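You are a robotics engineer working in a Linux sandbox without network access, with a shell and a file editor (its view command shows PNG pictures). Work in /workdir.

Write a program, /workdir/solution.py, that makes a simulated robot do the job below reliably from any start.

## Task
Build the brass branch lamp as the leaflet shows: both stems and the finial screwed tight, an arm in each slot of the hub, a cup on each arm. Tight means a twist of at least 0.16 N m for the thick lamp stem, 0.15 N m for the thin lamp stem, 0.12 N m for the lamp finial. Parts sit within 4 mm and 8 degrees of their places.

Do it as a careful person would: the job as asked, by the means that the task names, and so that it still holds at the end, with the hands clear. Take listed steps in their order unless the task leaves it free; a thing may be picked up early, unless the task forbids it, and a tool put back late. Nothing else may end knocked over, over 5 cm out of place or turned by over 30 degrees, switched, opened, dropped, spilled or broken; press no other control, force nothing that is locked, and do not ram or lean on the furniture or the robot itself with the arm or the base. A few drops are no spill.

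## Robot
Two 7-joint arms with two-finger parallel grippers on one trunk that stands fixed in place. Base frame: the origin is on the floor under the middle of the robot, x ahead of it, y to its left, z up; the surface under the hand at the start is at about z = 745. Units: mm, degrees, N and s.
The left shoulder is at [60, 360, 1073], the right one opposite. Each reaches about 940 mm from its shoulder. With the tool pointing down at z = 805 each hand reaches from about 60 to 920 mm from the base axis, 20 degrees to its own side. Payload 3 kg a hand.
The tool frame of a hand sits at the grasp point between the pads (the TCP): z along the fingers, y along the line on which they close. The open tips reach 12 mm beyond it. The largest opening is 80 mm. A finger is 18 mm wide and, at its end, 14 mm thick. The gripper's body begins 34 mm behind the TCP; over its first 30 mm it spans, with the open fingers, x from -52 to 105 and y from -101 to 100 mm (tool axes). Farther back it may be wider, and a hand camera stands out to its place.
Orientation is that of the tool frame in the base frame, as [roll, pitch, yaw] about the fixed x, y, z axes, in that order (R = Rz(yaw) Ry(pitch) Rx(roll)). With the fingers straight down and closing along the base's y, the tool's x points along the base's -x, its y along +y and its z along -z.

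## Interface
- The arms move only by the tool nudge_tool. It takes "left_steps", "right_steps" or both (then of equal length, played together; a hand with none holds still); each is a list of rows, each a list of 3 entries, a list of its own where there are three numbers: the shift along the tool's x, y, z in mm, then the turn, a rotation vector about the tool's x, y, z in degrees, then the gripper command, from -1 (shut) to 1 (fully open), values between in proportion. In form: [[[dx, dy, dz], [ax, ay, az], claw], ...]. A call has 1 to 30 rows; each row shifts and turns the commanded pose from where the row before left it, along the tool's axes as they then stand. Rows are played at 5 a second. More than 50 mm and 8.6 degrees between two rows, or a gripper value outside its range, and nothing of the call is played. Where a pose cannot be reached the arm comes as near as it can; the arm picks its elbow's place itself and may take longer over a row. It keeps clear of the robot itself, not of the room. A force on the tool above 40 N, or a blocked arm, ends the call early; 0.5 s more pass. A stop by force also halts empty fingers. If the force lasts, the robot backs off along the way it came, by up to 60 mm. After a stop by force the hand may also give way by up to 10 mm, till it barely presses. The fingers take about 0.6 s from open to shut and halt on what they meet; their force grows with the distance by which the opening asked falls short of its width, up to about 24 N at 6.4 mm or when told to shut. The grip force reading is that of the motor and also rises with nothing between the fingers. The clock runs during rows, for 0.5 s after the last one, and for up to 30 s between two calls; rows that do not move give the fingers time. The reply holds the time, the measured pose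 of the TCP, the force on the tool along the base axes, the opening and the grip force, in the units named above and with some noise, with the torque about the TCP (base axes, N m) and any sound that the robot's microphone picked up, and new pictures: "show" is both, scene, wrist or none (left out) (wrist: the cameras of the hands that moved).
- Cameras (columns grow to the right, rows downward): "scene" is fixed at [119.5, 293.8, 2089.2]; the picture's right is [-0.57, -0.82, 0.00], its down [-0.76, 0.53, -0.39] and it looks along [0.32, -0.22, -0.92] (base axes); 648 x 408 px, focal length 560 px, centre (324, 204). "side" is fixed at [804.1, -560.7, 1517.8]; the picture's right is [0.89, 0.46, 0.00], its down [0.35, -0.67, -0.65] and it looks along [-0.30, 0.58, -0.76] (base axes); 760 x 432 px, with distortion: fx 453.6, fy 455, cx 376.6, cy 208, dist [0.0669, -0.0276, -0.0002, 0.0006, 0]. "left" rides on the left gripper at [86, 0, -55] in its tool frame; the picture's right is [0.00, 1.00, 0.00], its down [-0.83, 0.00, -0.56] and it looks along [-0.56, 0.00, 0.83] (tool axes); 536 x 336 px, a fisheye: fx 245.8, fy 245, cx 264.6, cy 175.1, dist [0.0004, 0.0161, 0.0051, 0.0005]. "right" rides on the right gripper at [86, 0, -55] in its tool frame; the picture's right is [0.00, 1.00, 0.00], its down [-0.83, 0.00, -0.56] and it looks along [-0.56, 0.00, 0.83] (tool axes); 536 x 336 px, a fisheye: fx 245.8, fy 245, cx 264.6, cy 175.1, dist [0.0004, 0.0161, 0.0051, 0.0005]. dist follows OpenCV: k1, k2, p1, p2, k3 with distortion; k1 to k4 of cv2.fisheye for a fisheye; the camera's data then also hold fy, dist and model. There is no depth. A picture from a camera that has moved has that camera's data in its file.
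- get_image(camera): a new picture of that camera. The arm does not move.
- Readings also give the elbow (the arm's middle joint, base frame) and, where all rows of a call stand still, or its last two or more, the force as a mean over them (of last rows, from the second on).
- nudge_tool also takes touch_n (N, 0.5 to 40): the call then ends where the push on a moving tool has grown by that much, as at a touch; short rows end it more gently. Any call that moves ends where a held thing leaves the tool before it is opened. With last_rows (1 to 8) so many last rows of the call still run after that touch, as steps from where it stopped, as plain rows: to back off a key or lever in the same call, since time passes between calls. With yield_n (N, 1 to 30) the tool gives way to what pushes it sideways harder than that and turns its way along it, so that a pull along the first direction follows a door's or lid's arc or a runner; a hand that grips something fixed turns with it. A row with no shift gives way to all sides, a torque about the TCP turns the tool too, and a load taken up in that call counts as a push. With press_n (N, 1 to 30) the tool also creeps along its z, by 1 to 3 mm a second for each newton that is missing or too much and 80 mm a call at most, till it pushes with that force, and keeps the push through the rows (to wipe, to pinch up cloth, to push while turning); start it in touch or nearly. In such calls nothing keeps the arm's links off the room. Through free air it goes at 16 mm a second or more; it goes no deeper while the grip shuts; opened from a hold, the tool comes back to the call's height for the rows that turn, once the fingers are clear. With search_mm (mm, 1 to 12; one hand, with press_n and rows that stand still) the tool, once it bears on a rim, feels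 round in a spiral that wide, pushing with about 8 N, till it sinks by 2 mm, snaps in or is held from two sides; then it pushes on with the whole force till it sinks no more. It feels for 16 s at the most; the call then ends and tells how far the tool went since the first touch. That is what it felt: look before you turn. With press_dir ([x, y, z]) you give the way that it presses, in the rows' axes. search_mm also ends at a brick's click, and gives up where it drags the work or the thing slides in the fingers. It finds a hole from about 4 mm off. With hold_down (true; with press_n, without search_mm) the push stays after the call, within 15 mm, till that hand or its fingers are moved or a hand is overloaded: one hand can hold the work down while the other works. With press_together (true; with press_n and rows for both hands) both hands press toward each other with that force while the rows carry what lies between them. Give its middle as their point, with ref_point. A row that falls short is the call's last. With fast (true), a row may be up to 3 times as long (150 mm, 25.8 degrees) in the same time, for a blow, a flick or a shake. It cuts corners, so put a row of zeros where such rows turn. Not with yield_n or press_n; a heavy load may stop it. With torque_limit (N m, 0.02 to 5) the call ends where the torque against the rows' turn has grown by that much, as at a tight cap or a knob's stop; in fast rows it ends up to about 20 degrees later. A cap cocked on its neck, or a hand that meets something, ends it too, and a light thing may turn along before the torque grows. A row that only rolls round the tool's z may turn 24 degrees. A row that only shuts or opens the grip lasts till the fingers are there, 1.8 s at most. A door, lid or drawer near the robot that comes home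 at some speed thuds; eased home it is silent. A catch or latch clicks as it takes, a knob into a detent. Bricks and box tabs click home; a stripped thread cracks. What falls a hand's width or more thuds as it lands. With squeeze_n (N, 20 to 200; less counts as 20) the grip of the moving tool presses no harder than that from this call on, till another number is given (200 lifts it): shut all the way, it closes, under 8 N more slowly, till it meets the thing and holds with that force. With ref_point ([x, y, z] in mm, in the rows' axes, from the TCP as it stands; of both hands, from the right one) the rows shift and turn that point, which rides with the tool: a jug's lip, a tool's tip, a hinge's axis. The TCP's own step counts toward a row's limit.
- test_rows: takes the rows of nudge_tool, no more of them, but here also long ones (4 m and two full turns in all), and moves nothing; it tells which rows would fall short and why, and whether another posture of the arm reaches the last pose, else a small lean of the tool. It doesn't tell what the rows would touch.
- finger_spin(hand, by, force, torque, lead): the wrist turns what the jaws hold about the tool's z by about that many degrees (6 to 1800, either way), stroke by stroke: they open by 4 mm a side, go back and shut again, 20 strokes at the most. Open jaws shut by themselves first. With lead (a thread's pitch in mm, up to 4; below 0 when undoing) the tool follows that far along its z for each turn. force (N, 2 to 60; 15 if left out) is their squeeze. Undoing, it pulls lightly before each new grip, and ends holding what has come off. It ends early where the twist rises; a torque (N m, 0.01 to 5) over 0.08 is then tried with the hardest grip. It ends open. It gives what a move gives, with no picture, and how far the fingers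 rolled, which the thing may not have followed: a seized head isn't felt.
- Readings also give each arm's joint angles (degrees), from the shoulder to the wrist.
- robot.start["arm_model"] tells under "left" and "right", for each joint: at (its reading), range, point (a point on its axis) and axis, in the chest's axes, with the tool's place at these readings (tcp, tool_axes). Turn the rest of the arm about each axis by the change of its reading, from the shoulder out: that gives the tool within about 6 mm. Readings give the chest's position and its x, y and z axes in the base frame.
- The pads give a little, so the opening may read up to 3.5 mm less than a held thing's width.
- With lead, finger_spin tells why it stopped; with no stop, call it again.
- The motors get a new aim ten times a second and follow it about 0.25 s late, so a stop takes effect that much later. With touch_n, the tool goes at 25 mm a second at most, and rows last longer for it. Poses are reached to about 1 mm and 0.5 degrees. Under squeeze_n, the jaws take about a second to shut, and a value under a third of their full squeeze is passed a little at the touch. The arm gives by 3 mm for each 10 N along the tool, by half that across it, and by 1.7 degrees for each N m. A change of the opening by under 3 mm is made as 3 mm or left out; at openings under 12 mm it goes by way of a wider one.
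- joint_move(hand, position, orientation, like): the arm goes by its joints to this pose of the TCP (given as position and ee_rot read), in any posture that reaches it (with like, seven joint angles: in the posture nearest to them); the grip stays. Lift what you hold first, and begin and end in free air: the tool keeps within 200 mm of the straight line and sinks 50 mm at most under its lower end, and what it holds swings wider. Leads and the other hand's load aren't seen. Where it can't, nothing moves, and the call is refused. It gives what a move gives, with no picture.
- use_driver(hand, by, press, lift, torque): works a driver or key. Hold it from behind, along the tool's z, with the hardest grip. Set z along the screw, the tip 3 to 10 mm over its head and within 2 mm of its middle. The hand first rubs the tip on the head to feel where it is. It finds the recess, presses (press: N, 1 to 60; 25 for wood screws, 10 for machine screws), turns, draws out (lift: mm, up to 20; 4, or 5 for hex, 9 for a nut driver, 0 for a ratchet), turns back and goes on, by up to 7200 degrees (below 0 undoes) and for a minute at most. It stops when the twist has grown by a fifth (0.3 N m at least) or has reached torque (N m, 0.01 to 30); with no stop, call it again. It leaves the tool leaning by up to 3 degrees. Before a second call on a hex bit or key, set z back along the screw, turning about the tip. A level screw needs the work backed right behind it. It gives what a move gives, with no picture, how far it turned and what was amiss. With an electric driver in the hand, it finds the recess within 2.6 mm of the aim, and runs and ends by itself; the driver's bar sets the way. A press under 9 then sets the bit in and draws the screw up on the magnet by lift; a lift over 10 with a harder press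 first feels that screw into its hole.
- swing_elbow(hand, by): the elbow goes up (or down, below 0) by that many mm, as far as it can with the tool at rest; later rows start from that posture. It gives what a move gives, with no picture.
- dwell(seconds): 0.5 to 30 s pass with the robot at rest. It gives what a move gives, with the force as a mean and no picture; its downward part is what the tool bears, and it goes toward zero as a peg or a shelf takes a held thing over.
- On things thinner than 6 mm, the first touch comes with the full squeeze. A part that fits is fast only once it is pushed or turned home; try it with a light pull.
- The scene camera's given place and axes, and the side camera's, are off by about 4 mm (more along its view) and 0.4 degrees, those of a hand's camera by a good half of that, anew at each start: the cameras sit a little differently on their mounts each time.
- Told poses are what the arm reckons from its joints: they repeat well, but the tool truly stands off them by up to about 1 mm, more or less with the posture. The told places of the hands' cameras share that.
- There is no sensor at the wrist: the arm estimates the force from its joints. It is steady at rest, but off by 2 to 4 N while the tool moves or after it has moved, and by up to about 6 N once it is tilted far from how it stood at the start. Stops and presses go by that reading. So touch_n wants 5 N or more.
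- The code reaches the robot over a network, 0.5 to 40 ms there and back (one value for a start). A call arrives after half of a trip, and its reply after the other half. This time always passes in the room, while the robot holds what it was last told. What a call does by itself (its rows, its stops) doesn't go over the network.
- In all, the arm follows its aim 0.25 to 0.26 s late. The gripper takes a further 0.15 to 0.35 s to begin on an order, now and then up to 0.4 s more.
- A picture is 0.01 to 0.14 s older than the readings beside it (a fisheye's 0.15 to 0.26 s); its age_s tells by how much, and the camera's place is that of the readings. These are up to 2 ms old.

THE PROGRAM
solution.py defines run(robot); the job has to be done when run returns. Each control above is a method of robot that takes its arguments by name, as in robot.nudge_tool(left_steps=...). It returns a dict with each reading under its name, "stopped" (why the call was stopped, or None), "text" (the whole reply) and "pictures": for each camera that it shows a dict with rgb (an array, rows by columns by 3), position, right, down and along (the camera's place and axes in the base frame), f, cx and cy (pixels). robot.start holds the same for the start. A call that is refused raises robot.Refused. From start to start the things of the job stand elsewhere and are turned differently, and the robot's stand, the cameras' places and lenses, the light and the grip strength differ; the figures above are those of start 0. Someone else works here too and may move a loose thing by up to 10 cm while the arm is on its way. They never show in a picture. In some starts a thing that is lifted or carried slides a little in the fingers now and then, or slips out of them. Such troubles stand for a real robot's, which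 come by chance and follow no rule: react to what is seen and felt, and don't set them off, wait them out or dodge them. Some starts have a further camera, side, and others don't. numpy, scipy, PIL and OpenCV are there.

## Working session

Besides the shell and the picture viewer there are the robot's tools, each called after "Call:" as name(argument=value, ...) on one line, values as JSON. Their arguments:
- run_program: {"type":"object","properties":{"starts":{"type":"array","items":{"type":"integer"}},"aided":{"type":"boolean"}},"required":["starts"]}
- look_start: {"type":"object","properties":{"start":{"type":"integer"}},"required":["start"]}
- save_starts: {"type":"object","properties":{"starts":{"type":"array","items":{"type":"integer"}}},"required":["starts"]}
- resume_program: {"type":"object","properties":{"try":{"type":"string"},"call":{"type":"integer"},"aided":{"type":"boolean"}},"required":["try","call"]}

Start 0 reads:
t: 0.0
left_position: [526.8, 140.5, 1000.2]
left_ee_rot: [-180.0, 0.0, 180.0]
left_force: [0.0, 0.0, 0.0]
left_wrist_torque: [0.0, 0.0, 0.0]
left_grip_width: 80.0
left_grasp_force: 0.0
left_joint angles: [20.1, -0.5, 5.1, 130.3, 0.0, 50.2, 25.1]
left_elbow: [132.0, 326.1, 1390.0]
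right_position: [526.2, -237.1, 997.2]
right_ee_rot: [180.0, -0.1, 180.0]
right_force: [0.0, 0.0, 0.0]
right_wrist_torque: [0.0, 0.0, 0.0]
right_grip_width: 80.0
right_grasp_force: 0.1
right_joint angles: [9.4, -5.6, 5.3, 136.8, 0.7, 48.8, 14.2]
right_elbow: [109.1, -344.0, 1396.0]
chest position: [-0.1, 0.0, 1073.0]
chest axes: [[1.0, -0.0002, 0.0], [0.0002, 1.0, 0.0], [0.0, 0.0, 1.0]]
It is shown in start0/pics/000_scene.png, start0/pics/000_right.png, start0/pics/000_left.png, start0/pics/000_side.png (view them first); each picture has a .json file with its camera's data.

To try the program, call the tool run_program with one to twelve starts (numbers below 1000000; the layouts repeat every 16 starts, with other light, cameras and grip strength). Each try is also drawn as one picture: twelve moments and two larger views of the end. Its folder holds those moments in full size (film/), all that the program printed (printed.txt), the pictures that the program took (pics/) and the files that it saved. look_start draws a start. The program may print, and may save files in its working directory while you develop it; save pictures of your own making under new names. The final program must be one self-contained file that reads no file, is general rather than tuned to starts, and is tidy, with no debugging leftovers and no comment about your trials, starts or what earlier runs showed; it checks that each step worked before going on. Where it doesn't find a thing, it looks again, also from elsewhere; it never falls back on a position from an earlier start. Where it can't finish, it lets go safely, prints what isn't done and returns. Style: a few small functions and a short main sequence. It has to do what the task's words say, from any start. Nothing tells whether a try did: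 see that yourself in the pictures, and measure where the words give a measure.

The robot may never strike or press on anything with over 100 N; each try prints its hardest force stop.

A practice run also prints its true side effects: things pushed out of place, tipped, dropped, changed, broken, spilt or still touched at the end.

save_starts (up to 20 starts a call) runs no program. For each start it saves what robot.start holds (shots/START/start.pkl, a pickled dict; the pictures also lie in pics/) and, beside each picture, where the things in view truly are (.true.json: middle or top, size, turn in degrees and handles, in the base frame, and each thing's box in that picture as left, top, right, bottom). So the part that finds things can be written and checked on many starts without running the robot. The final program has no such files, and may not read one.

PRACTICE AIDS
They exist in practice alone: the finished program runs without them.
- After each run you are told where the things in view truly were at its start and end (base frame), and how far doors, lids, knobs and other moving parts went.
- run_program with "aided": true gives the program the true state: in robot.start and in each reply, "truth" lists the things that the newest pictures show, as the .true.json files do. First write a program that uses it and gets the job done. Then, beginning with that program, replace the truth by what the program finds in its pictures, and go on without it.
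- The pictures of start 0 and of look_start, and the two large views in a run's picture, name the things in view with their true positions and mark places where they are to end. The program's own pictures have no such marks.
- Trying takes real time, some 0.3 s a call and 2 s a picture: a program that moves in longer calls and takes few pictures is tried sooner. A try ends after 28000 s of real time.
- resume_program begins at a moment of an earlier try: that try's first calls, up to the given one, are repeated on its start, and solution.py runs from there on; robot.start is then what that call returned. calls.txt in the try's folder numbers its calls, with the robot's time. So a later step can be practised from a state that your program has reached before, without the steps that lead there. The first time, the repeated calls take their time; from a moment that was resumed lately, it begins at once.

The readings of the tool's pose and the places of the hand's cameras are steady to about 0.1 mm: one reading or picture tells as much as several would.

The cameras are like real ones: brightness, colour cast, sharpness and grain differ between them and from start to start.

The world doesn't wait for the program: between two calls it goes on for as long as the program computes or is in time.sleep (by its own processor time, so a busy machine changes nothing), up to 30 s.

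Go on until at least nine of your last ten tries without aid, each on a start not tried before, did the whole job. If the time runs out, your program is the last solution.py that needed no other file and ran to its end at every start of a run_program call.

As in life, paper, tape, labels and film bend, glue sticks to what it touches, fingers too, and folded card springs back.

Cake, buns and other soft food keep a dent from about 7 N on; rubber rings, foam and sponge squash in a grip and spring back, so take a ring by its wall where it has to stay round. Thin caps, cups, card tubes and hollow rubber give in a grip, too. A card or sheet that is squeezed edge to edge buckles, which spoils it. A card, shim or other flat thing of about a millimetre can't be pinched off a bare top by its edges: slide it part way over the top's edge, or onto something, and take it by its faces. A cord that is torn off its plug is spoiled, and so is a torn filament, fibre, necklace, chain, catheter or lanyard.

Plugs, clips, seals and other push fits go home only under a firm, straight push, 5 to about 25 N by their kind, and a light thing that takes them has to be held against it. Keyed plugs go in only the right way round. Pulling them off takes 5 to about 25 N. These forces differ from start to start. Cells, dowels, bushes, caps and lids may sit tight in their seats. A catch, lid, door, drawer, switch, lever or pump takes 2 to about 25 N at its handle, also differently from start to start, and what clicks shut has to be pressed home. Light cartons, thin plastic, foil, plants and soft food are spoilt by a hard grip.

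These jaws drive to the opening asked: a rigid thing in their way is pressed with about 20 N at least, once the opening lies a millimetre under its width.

```bash
cd /workdir; ls -laR . | head -50; cat start0/pics/*.json; nproc; free -g; python3 -c "import sys, numpy, scipy, cv2; print(sys.version, numpy.__version__, scipy.__version__, cv2.__version__)"
```

```text
.:
total 16
drwxr-xr-x  4 agent agent 4096 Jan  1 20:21 .
drwxr-xr-x 22 root  root  4096 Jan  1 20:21 ..
drwxr-xr-x  2 agent agent 4096 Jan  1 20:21 pics
drwxr-xr-x  3 agent agent 4096 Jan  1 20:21 start0

./pics:
total 8
drwxr-xr-x 2 agent agent 4096 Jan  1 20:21 .
drwxr-xr-x 4 agent agent 4096 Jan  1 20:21 ..

./start0:
total 12
drwxr-xr-x 3 agent agent 4096 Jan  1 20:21 .
drwxr-xr-x 4 agent agent 4096 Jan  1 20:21 ..
drwxr-xr-x 2 agent agent 4096 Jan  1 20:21 pics

./start0/pics:
total 1360
drwxr-xr-x 2 agent agent   4096 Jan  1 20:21 .
drwxr-xr-x 3 agent agent   4096 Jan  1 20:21 ..
-rw-r--r-- 1 agent agent    267 Jan  1  1970 000_left.json
-rw-r--r-- 1 agent agent 254395 Jan  1  1970 000_left.png
-rw-r--r-- 1 agent agent    270 Jan  1  1970 000_right.json
-rw-r--r-- 1 agent agent 228468 Jan  1  1970 000_right.png
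-rw-r--r-- 1 agent agent    197 Jan  1  1970 000_scene.json
-rw-r--r-- 1 agent agent 412676 Jan  1  1970 000_scene.png
-rw-r--r-- 1 agent agent    274 Jan  1  1970 000_side.json
-rw-r--r-- 1 agent agent 465369 Jan  1  1970 000_side.png
{"position": [441.3, 140.0, 1054.9], "right": [0.0003, 1.0, -0.0005], "down": [0.8278, -0.0, 0.5611], "along": [0.5611, -0.0006, -0.8278], "f": 245.8, "cx": 264.6, "cy": 175.1, "fy": 245.0, "dist": [0.0004, 0.0161, 0.0051, 0.0005], "model": "fisheye", "age_s": 0.229}{"position": [440.7, -235.9, 1051.4], "right": [-0.0008, 1.0, -0.0006], "down": [0.8283, 0.001, 0.5603], "along": [0.5603, -0.0001, -0.8283], "f": 245.8, "cx": 264.6, "cy": 175.1, "fy": 245.0, "dist": [0.0004, 0.0161, 0.0051, 0.0005], "model": "fisheye", "age_s": 0.195}{"position": [119.5, 293.8, 2089.2], "right": [-0.5706, -0.8212, 0.0], "down": [-0.7562, 0.5255, -0.3899], "along": [0.3202, -0.2225, -0.9209], "f": 560.5, "cx": 324.0, "cy": 204.0, "age_s": 0.046}{"position": [804.1, -560.7, 1517.8], "right": [0.8896, 0.4567, 0.0], "down": [0.346, -0.6739, -0.6527], "along": [-0.2981, 0.5807, -0.7576], "f": 453.6, "cx": 376.6, "cy": 208.0, "fy": 455.0, "dist": [0.0669, -0.0276, -0.0002, 0.0006, 0], "model": "radial", "age_s": 0.032}2
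               total        used        free      shared  buff/cache   available
Mem:               3           0           3           0           0           3
Swap:              0           0           0
3.13.15 (main, Aug  5 2026, 12:25:43) [GCC 15.3.0] 2.3.5 1.16.1 4.12.0
```

View /workdir/start0/pics/000_scene.png

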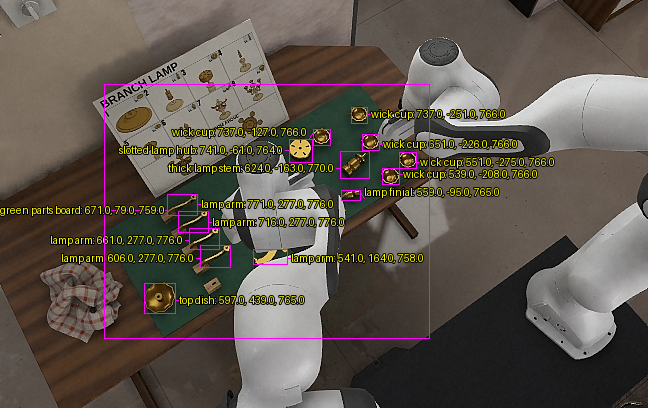

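View /workdir/start0/pics/000_right.png

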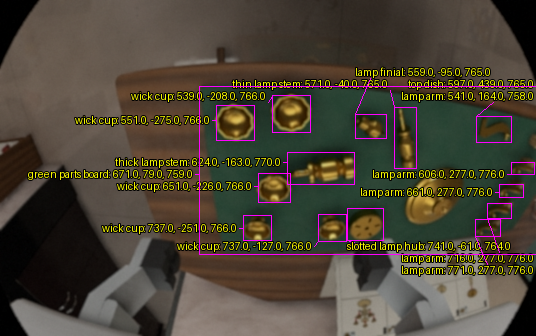

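View /workdir/start0/pics/000_left.png

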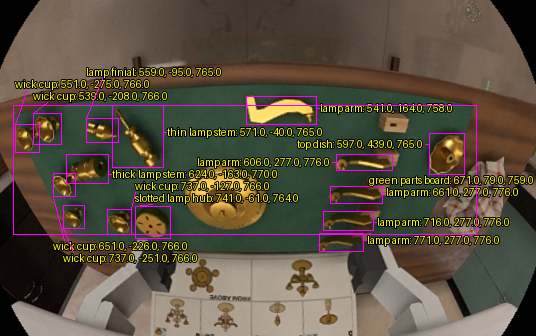

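View /workdir/start0/pics/000_side.png

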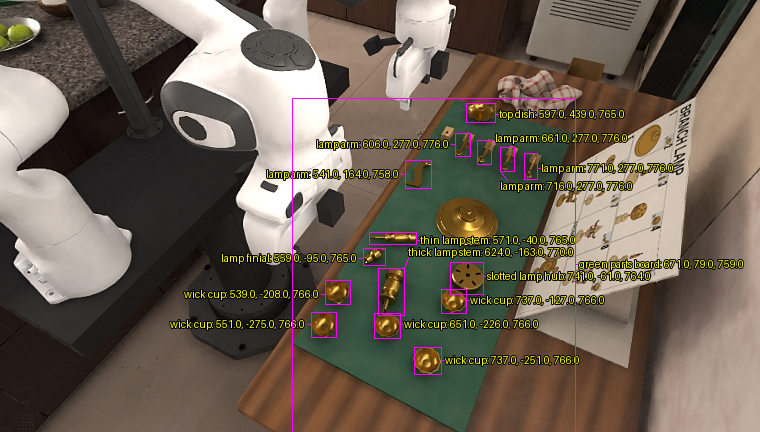

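Call:
save_starts(starts=[0,1,2,3,4,5,6,7,8,9,10,11,12,13,14,15])

```text
shots/0: start.pkl, pics/000_scene.true.json, pics/000_right.true.json, pics/000_left.true.json, pics/000_side.true.json
shots/1: start.pkl, pics/000_scene.true.json, pics/000_right.true.json, pics/000_left.true.json, pics/000_side.true.json
shots/2: start.pkl, pics/000_scene.true.json, pics/000_right.true.json, pics/000_left.true.json, pics/000_side.true.json
shots/3: start.pkl, pics/000_scene.true.json, pics/000_right.true.json, pics/000_left.true.json, pics/000_side.true.json
shots/4: start.pkl, pics/000_scene.true.json, pics/000_right.true.json, pics/000_left.true.json, pics/000_side.true.json
shots/5: start.pkl, pics/000_scene.true.json, pics/000_right.true.json, pics/000_left.true.json, pics/000_side.true.json
shots/6: start.pkl, pics/000_scene.true.json, pics/000_right.true.json, pics/000_left.true.json, pics/000_side.true.json
shots/7: start.pkl, pics/000_scene.true.json, pics/000_right.true.json, pics/000_left.true.json, pics/000_side.true.json
shots/8: start.pkl, pics/000_scene.true.json, pics/000_right.true.json, pics/000_left.true.json, pics/000_side.true.json
shots/9: start.pkl, pics/000_scene.true.json, pics/000_right.true.json, pics/000_left.true.json, pics/000_side.true.json
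shots/10: start.pkl, pics/000_scene.true.json, pics/000_right.true.json, pics/000_left.true.json, pics/000_side.true.json
shots/11: start.pkl, pics/000_scene.true.json, pics/000_right.true.json, pics/000_left.true.json, pics/000_side.true.json
shots/12: start.pkl, pics/000_scene.true.json, pics/000_right.true.json, pics/000_left.true.json, pics/000_side.true.json
shots/13: start.pkl, pics/000_scene.true.json, pics/000_right.true.json, pics/000_left.true.json, pics/000_side.true.json
shots/14: start.pkl, pics/000_scene.true.json, pics/000_right.true.json, pics/000_left.true.json, pics/000_side.true.json
shots/15: start.pkl, pics/000_scene.true.json, pics/000_right.true.json, pics/000_left.true.json, pics/000_side.true.json
```

```bash
cd /workdir; ls shots/0 shots/0/pics; cat shots/0/pics/000_side.true.json; echo; cat shots/0/pics/000_left.true.json; python3 -c "
import pickle
s=pickle.load(open('shots/0/start.pkl','rb'))
for k,v in s.items():
    if k=='pictures':
        for c,p in v.items(): print(c,{a:(b if a!='rgb' else b.shape) for a,b in p.items()})
    else: print(k,repr(v))
"
```

```text
shots/0:
pics
start.pkl

shots/0/pics:
000_left.json
000_left.png
000_left.true.json
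000_right.json
000_right.png
000_right.true.json
000_scene.json
000_scene.png
000_scene.true.json
000_side.json
000_side.png
000_side.true.json
{"time_s": 0.0, "things": [{"name": "slotted lamp hub", "centre": [741.0, -61.0, 764.0], "size": [60.0, 59.0, 22.0], "yaw": -90.0, "tilt": 0, "foot_top_z": [753.0, 775.0], "box": [450, 262, 483, 294]}, {"name": "lamp arm", "centre": [541.0, 164.0, 758.0], "size": [83.0, 16.0, 45.0], "yaw": 100.0, "tilt": 90, "foot_top_z": [747.0, 770.0], "box": [405, 160, 431, 188]}, {"name": "lamp arm", "centre": [606.0, 277.0, 776.0], "size": [83.0, 16.0, 45.0], "yaw": -90.0, "tilt": 2, "foot_top_z": [752.0, 799.0], "box": [455, 133, 470, 156]}, {"name": "lamp arm", "centre": [661.0, 277.0, 776.0], "size": [83.0, 16.0, 45.0], "yaw": -90.0, "tilt": 2, "foot_top_z": [752.0, 799.0], "box": [477, 140, 491, 164]}, {"name": "lamp arm", "centre": [716.0, 277.0, 776.0], "size": [83.0, 16.0, 45.0], "yaw": -90.0, "tilt": 2, "foot_top_z": [752.0, 799.0], "box": [500, 147, 514, 171]}, {"name": "lamp arm", "centre": [771.0, 277.0, 776.0], "size": [83.0, 16.0, 45.0], "yaw": -90.0, "tilt": 2, "foot_top_z": [752.0, 799.0], "box": [524, 153, 537, 179]}, {"name": "wick cup", "centre": [539.0, -208.0, 766.0], "size": [44.0, 42.0, 27.0], "yaw": 165.0, "tilt": 0, "foot_top_z": [753.0, 780.0], "box": [325, 280, 350, 304]}, {"name": "wick cup", "centre": [651.0, -226.0, 766.0], "size": [44.0, 42.0, 27.0], "yaw": 109.0, "tilt": 0, "foot_top_z": [753.0, 780.0], "box": [374, 313, 400, 338]}, {"name": "wick cup", "centre": [737.0, -251.0, 766.0], "size": [44.0, 42.0, 27.0], "yaw": -107.0, "tilt": 0, "foot_top_z": [753.0, 780.0], "box": [414, 347, 441, 374]}, {"name": "wick cup", "centre": [551.0, -275.0, 766.0], "size": [44.0, 42.0, 27.0], "yaw": -159.0, "tilt": 0, "foot_top_z":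 [753.0, 780.0], "box": [311, 312, 336, 337]}, {"name": "wick cup", "centre": [737.0, -127.0, 766.0], "size": [44.0, 42.0, 27.0], "yaw": 16.0, "tilt": 0, "foot_top_z": [753.0, 780.0], "box": [441, 289, 466, 313]}, {"name": "top dish", "centre": [597.0, 439.0, 765.0], "size": [72.0, 68.0, 24.0], "yaw": -173.0, "tilt": 0, "foot_top_z": [753.0, 777.0], "box": [466, 103, 495, 122]}, {"name": "thick lamp stem", "centre": [624.0, -163.0, 770.0], "size": [36.0, 34.0, 90.0], "yaw": 11.0, "tilt": 90, "foot_top_z": [753.0, 787.0], "box": [378, 268, 404, 315]}, {"name": "thin lamp stem", "centre": [571.0, -40.0, 765.0], "size": [25.0, 25.0, 94.0], "yaw": -154.0, "tilt": 90, "foot_top_z": [753.0, 778.0], "box": [369, 232, 416, 244]}, {"name": "lamp finial", "centre": [559.0, -95.0, 765.0], "size": [25.0, 25.0, 48.0], "yaw": 66.0, "tilt": 92, "foot_top_z": [752.0, 779.0], "box": [363, 248, 385, 265]}, {"name": "green parts board", "centre": [671.0, 79.0, 759.0], "size": [800.0, 320.0, 28.0], "yaw": -90.0, "tilt": 0, "foot_top_z": [745.0, 773.0], "box": [292, 98, 575, 436]}]}
{"time_s": 0.0, "things": [{"name": "slotted lamp hub", "centre": [741.0, -61.0, 764.0], "size": [60.0, 59.0, 22.0], "yaw": -90.0, "tilt": 0, "foot_top_z": [753.0, 775.0], "box": [135, 206, 170, 238]}, {"name": "lamp arm", "centre": [541.0, 164.0, 758.0], "size": [83.0, 16.0, 45.0], "yaw": 100.0, "tilt": 90, "foot_top_z": [747.0, 770.0], "box": [246, 96, 316, 124]}, {"name": "lamp arm", "centre": [606.0, 277.0, 776.0], "size": [83.0, 16.0, 45.0], "yaw": -90.0, "tilt": 2, "foot_top_z": [752.0, 799.0], "box": [336, 154, 392, 170]}, {"name": "lamp arm", "centre": [661.0, 277.0, 776.0], "size": [83.0, 16.0, 45.0], "yaw": -90.0, "tilt": 2, "foot_top_z": [752.0, 799.0], "box": [330, 186, 382, 203]}, {"name": "lamp arm",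 "centre": [716.0, 277.0, 776.0], "size": [83.0, 16.0, 45.0], "yaw": -90.0, "tilt": 2, "foot_top_z": [752.0, 799.0], "box": [323, 211, 373, 230]}, {"name": "lamp arm", "centre": [771.0, 277.0, 776.0], "size": [83.0, 16.0, 45.0], "yaw": -90.0, "tilt": 2, "foot_top_z": [752.0, 799.0], "box": [319, 233, 363, 251]}, {"name": "wick cup", "centre": [539.0, -208.0, 766.0], "size": [44.0, 42.0, 27.0], "yaw": 165.0, "tilt": 0, "foot_top_z": [753.0, 780.0], "box": [33, 113, 61, 144]}, {"name": "wick cup", "centre": [651.0, -226.0, 766.0], "size": [44.0, 42.0, 27.0], "yaw": 109.0, "tilt": 0, "foot_top_z": [753.0, 780.0], "box": [53, 173, 75, 196]}, {"name": "wick cup", "centre": [737.0, -251.0, 766.0], "size": [44.0, 42.0, 27.0], "yaw": -107.0, "tilt": 0, "foot_top_z": [753.0, 780.0], "box": [63, 205, 84, 228]}, {"name": "wick cup", "centre": [551.0, -275.0, 766.0], "size": [44.0, 42.0, 27.0], "yaw": -159.0, "tilt": 0, "foot_top_z": [753.0, 780.0], "box": [15, 124, 39, 152]}, {"name": "wick cup", "centre": [737.0, -127.0, 766.0], "size": [44.0, 42.0, 27.0], "yaw": 16.0, "tilt": 0, "foot_top_z": [753.0, 780.0], "box": [107, 209, 131, 234]}, {"name": "top dish", "centre": [597.0, 439.0, 765.0], "size": [72.0, 68.0, 24.0], "yaw": -173.0, "tilt": 0, "foot_top_z": [753.0, 777.0], "box": [429, 133, 464, 174]}, {"name": "thick lamp stem", "centre": [624.0, -163.0, 770.0], "size": [36.0, 34.0, 90.0], "yaw": 11.0, "tilt": 90, "foot_top_z": [753.0, 787.0], "box": [66, 154, 108, 183]}, {"name": "thin lamp stem", "centre": [571.0, -40.0, 765.0], "size": [25.0, 25.0, 94.0], "yaw": -154.0, "tilt": 90, "foot_top_z": [753.0, 778.0], "box": [112, 105, 163, 167]}, {"name": "lamp finial", "centre": [559.0, -95.0, 765.0], "size": [25.0, 25.0, 48.0], "yaw": 66.0, "tilt": 92, "foot_top_z": [752.0, 779.0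], "box": [86, 118, 118, 142]}, {"name": "green parts board", "centre": [671.0, 79.0, 759.0], "size": [800.0, 320.0, 28.0], "yaw": -90.0, "tilt": 0, "foot_top_z": [745.0, 773.0], "box": [13, 105, 476, 234]}]}stopped None
text 't: 0.0\nleft_position: [526.8, 140.5, 1000.2]\nleft_ee_rot: [-180.0, 0.0, 180.0]\nleft_force: [0.0, 0.0, 0.0]\nleft_wrist_torque: [0.0, 0.0, 0.0]\nleft_grip_width: 80.0\nleft_grasp_force: 0.0\nleft_joint angles: [20.1, -0.5, 5.1, 130.3, 0.0, 50.2, 25.1]\nleft_elbow: [132.0, 326.1, 1390.0]\nright_position: [526.2, -237.1, 997.2]\nright_ee_rot: [180.0, -0.1, 180.0]\nright_force: [0.0, 0.0, 0.0]\nright_wrist_torque: [0.0, 0.0, 0.0]\nright_grip_width: 80.0\nright_grasp_force: 0.1\nright_joint angles: [9.4, -5.6, 5.3, 136.8, 0.7, 48.8, 14.2]\nright_elbow: [109.1, -344.0, 1396.0]\nchest position: [-0.1, 0.0, 1073.0]\nchest axes: [[1.0, -0.0002, 0.0], [0.0002, 1.0, 0.0], [0.0, 0.0, 1.0]]'
t 0.0
left_position [526.8, 140.5, 1000.2]
left_ee_rot [-180.0, 0.0, 180.0]
left_force [0.0, 0.0, 0.0]
left_wrist_torque [0.0, 0.0, 0.0]
left_grip_width 80.0
left_grasp_force 0.0
left_joint angles [20.1, -0.5, 5.1, 130.3, 0.0, 50.2, 25.1]
left_elbow [132.0, 326.1, 1390.0]
right_position [526.2, -237.1, 997.2]
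right_ee_rot [180.0, -0.1, 180.0]
right_force [0.0, 0.0, 0.0]
right_wrist_torque [0.0, 0.0, 0.0]
right_grip_width 80.0
right_grasp_force 0.1
right_joint angles [9.4, -5.6, 5.3, 136.8, 0.7, 48.8, 14.2]
right_elbow [109.1, -344.0, 1396.0]
chest position [-0.1, 0.0, 1073.0]
chest axes [[1.0, -0.0002, 0.0], [0.0002, 1.0, 0.0], [0.0, 0.0, 1.0]]
scene {'position': array([ 119.5,  293.8, 2089.2]), 'right': array([-0.5706, -0.8212,  0.    ]), 'down': array([-0.7562,  0.5255, -0.3899]), 'along': array([ 0.3202, -0.2225, -0.9209]), 'f': 560.5, 'cx': 324.0, 'cy': 204.0, 'age_s': 0.046, 'rgb': (408, 648, 3)}
right {'position': array([ 440.7, -235.9, 1051.4]), 'right': array([-8.e-04,  1.e+00, -6.e-04]), 'down': array([0.8283, 0.001 , 0.5603]), 'along': array([ 5.603e-01, -1.000e-04, -8.283e-01]), 'f': 245.8, 'cx': 264.6, 'cy': 175.1, 'fy': 245.0, 'dist': array([0.0004, 0.0161, 0.0051, 0.0005]), 'model': 'fisheye', 'age_s': 0.195, 'rgb': (336, 536, 3)}
left {'position': array([ 441.3,  140. , 1054.9]), 'right': array([ 3.e-04,  1.e+00, -5.e-04]), 'down': array([ 0.8278, -0.    ,  0.5611]), 'along': array([ 5.611e-01, -6.000e-04, -8.278e-01]), 'f': 245.8, 'cx': 264.6, 'cy': 175.1, 'fy': 245.0, 'dist': array([0.0004, 0.0161, 0.0051, 0.0005]), 'model': 'fisheye', 'age_s': 0.229, 'rgb': (336, 536, 3)}
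side {'position': array([ 804.1, -560.7, 1517.8]), 'right': array([0.8896, 0.4567, 0.    ]), 'down': array([ 0.346 , -0.6739, -0.6527]), 'along': array([-0.2981,  0.5807, -0.7576]), 'f': 453.6, 'cx': 376.6, 'cy': 208.0, 'fy': 455.0, 'dist': array([ 0.0669, -0.0276, -0.0002,  0.0006,  0.    ]), 'model': 'radial', 'age_s': 0.032, 'rgb': (432, 760, 3)}
arm_model {'left': {'at': [20.1, -0.45, 5.07, 130.27, 0.04, 50.17, 25.13], 'range': [[-164.0, 164.0], [-99.0, 99.0], [-164.0, 164.0], [6.0, 174.0], [-164.0, 164.0], [-33.0, 179.0], [-209.0, 119.0]], 'point': [[60.0, 360.0, 0.0], [60.0, 360.0, 0.0], [57.6, 360.9, 316.0], [132.3, 325.8, 316.6], [447.1, 178.0, 134.1], [447.1, 178.0, 134.1], [526.8, 140.6, 27.1]], 'axis': [[0.0, 0.0, -1.0], [0.3436, 0.9391, 0.0], [0.0074, -0.0027, -1.0], [0.4253, 0.9051, 0.0007], [-0.6953, 0.3262, 0.6404], [0.4248, 0.9053, 0.0001], [-0.0001, -0.0001, 1.0]], 'slides': [False, False, False, False, False, False, False], 'tcp': [526.8, 140.6, -72.9], 'tool_axes': [[-1.0, 0.0002, -0.0001], [0.0002, 1.0, 0.0001], [0.0001, 0.0001, -1.0]]}, 'right': {'at': [9.4, -5.61, 5.34, 136.83, 0.7, 48.83, 14.21], 'range': [[-164.0, 164.0], [-99.0, 99.0], [-164.0, 164.0], [6.0, 174.0], [-164.0, 164.0], [-33.0, 179.0], [-209.0, 119.0]], 'point': [[60.0, -360.0, 0.0], [60.0, -360.0, 0.0], [29.5, -365.0, 314.5], [108.9, -344.1, 322.5], [441.2, -258.6, 131.4], [441.2, -258.6, 131.4], [526.4, -237.0, 24.3]], 'axis': [[0.0, 0.0, 1.0], [-0.1633, 0.9866, 0.0], [-0.0965, -0.016, 0.9952], [-0.254, 0.9672, -0.0091], [0.7288, 0.1852, -0.6592], [-0.2462, 0.9692, 0.0001], [-0.0012, -0.0002, -1.0]], 'slides': [False, False, False, False, False, False, False], 'tcp': [526.3, -237.0, -75.7], 'tool_axes': [[-1.0, -0.0007, 0.0012], [-0.0007, 1.0, -0.0002], [-0.0012, -0.0002, -1.0]]}}
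```

```bash
cd /workdir; mkdir -p v; python3 -c "
import pickle, numpy as np, cv2
from PIL import Image
for cam in ['scene','side','left','right']:
    ims=[]
    for i in range(16):
        s=pickle.load(open(f'shots/{i}/start.pkl','rb'))
        if cam in s['pictures']:
            ims.append(s['pictures'][cam]['rgb'])
        else: ims.append(None)
    print(cam,[None if x is None else x.shape for x in ims])
    sh=[x for x in ims if x is not None][0].shape
    ims=[np.zeros(sh,np.uint8) if x is None else cv2.resize(x,(sh[1],sh[0])) for x in ims]
    for k in range(2):
        g=np.vstack([np.hstack(ims[k*8+r*2:k*8+r*2+2]) for r in range(4)])
        Image.fromarray(g).save(f'v/all_{cam}_{k}.png')
s=pickle.load(open('shots/0/start.pkl','rb'))
Image.fromarray(s['pictures']['scene']['rgb'][10:210,80:300]).resize((1320,1200),Image.LANCZOS).save('v/leaf.png')
Image.fromarray(s['pictures']['left']['rgb']).resize((1608,1008),Image.LANCZOS).save('v/left0.png')
Image.fromarray(s['pictures']['side']['rgb'][80:432,280:720]).resize((1320,1056),Image.LANCZOS).save('v/side0.png')
"
```

```text
scene [(408, 648, 3), (408, 648, 3), (408, 648, 3), (408, 648, 3), (408, 648, 3), (408, 648, 3), (408, 648, 3), (408, 648, 3), (408, 648, 3), (408, 648, 3), (408, 648, 3), (408, 648, 3), (408, 648, 3), (408, 648, 3), (408, 648, 3), (408, 648, 3)]
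side [(432, 760, 3), (432, 760, 3), (432, 760, 3), (432, 760, 3), (432, 760, 3), (432, 760, 3), (432, 760, 3), (432, 760, 3), (432, 760, 3), (432, 760, 3), (432, 760, 3), (432, 760, 3), (432, 760, 3), (432, 760, 3), (432, 760, 3), (432, 760, 3)]
left [(336, 536, 3), (336, 536, 3), (336, 536, 3), (336, 536, 3), (336, 536, 3), (336, 536, 3), (336, 536, 3), (336, 536, 3), (336, 536, 3), (336, 536, 3), (336, 536, 3), (336, 536, 3), (336, 536, 3), (336, 536, 3), (336, 536, 3), (336, 536, 3)]
right [(336, 536, 3), (336, 536, 3), (336, 536, 3), (336, 536, 3), (336, 536, 3), (336, 536, 3), (336, 536, 3), (336, 536, 3), (336, 536, 3), (336, 536, 3), (336, 536, 3), (336, 536, 3), (336, 536, 3), (336, 536, 3), (336, 536, 3), (336, 536, 3)]
```

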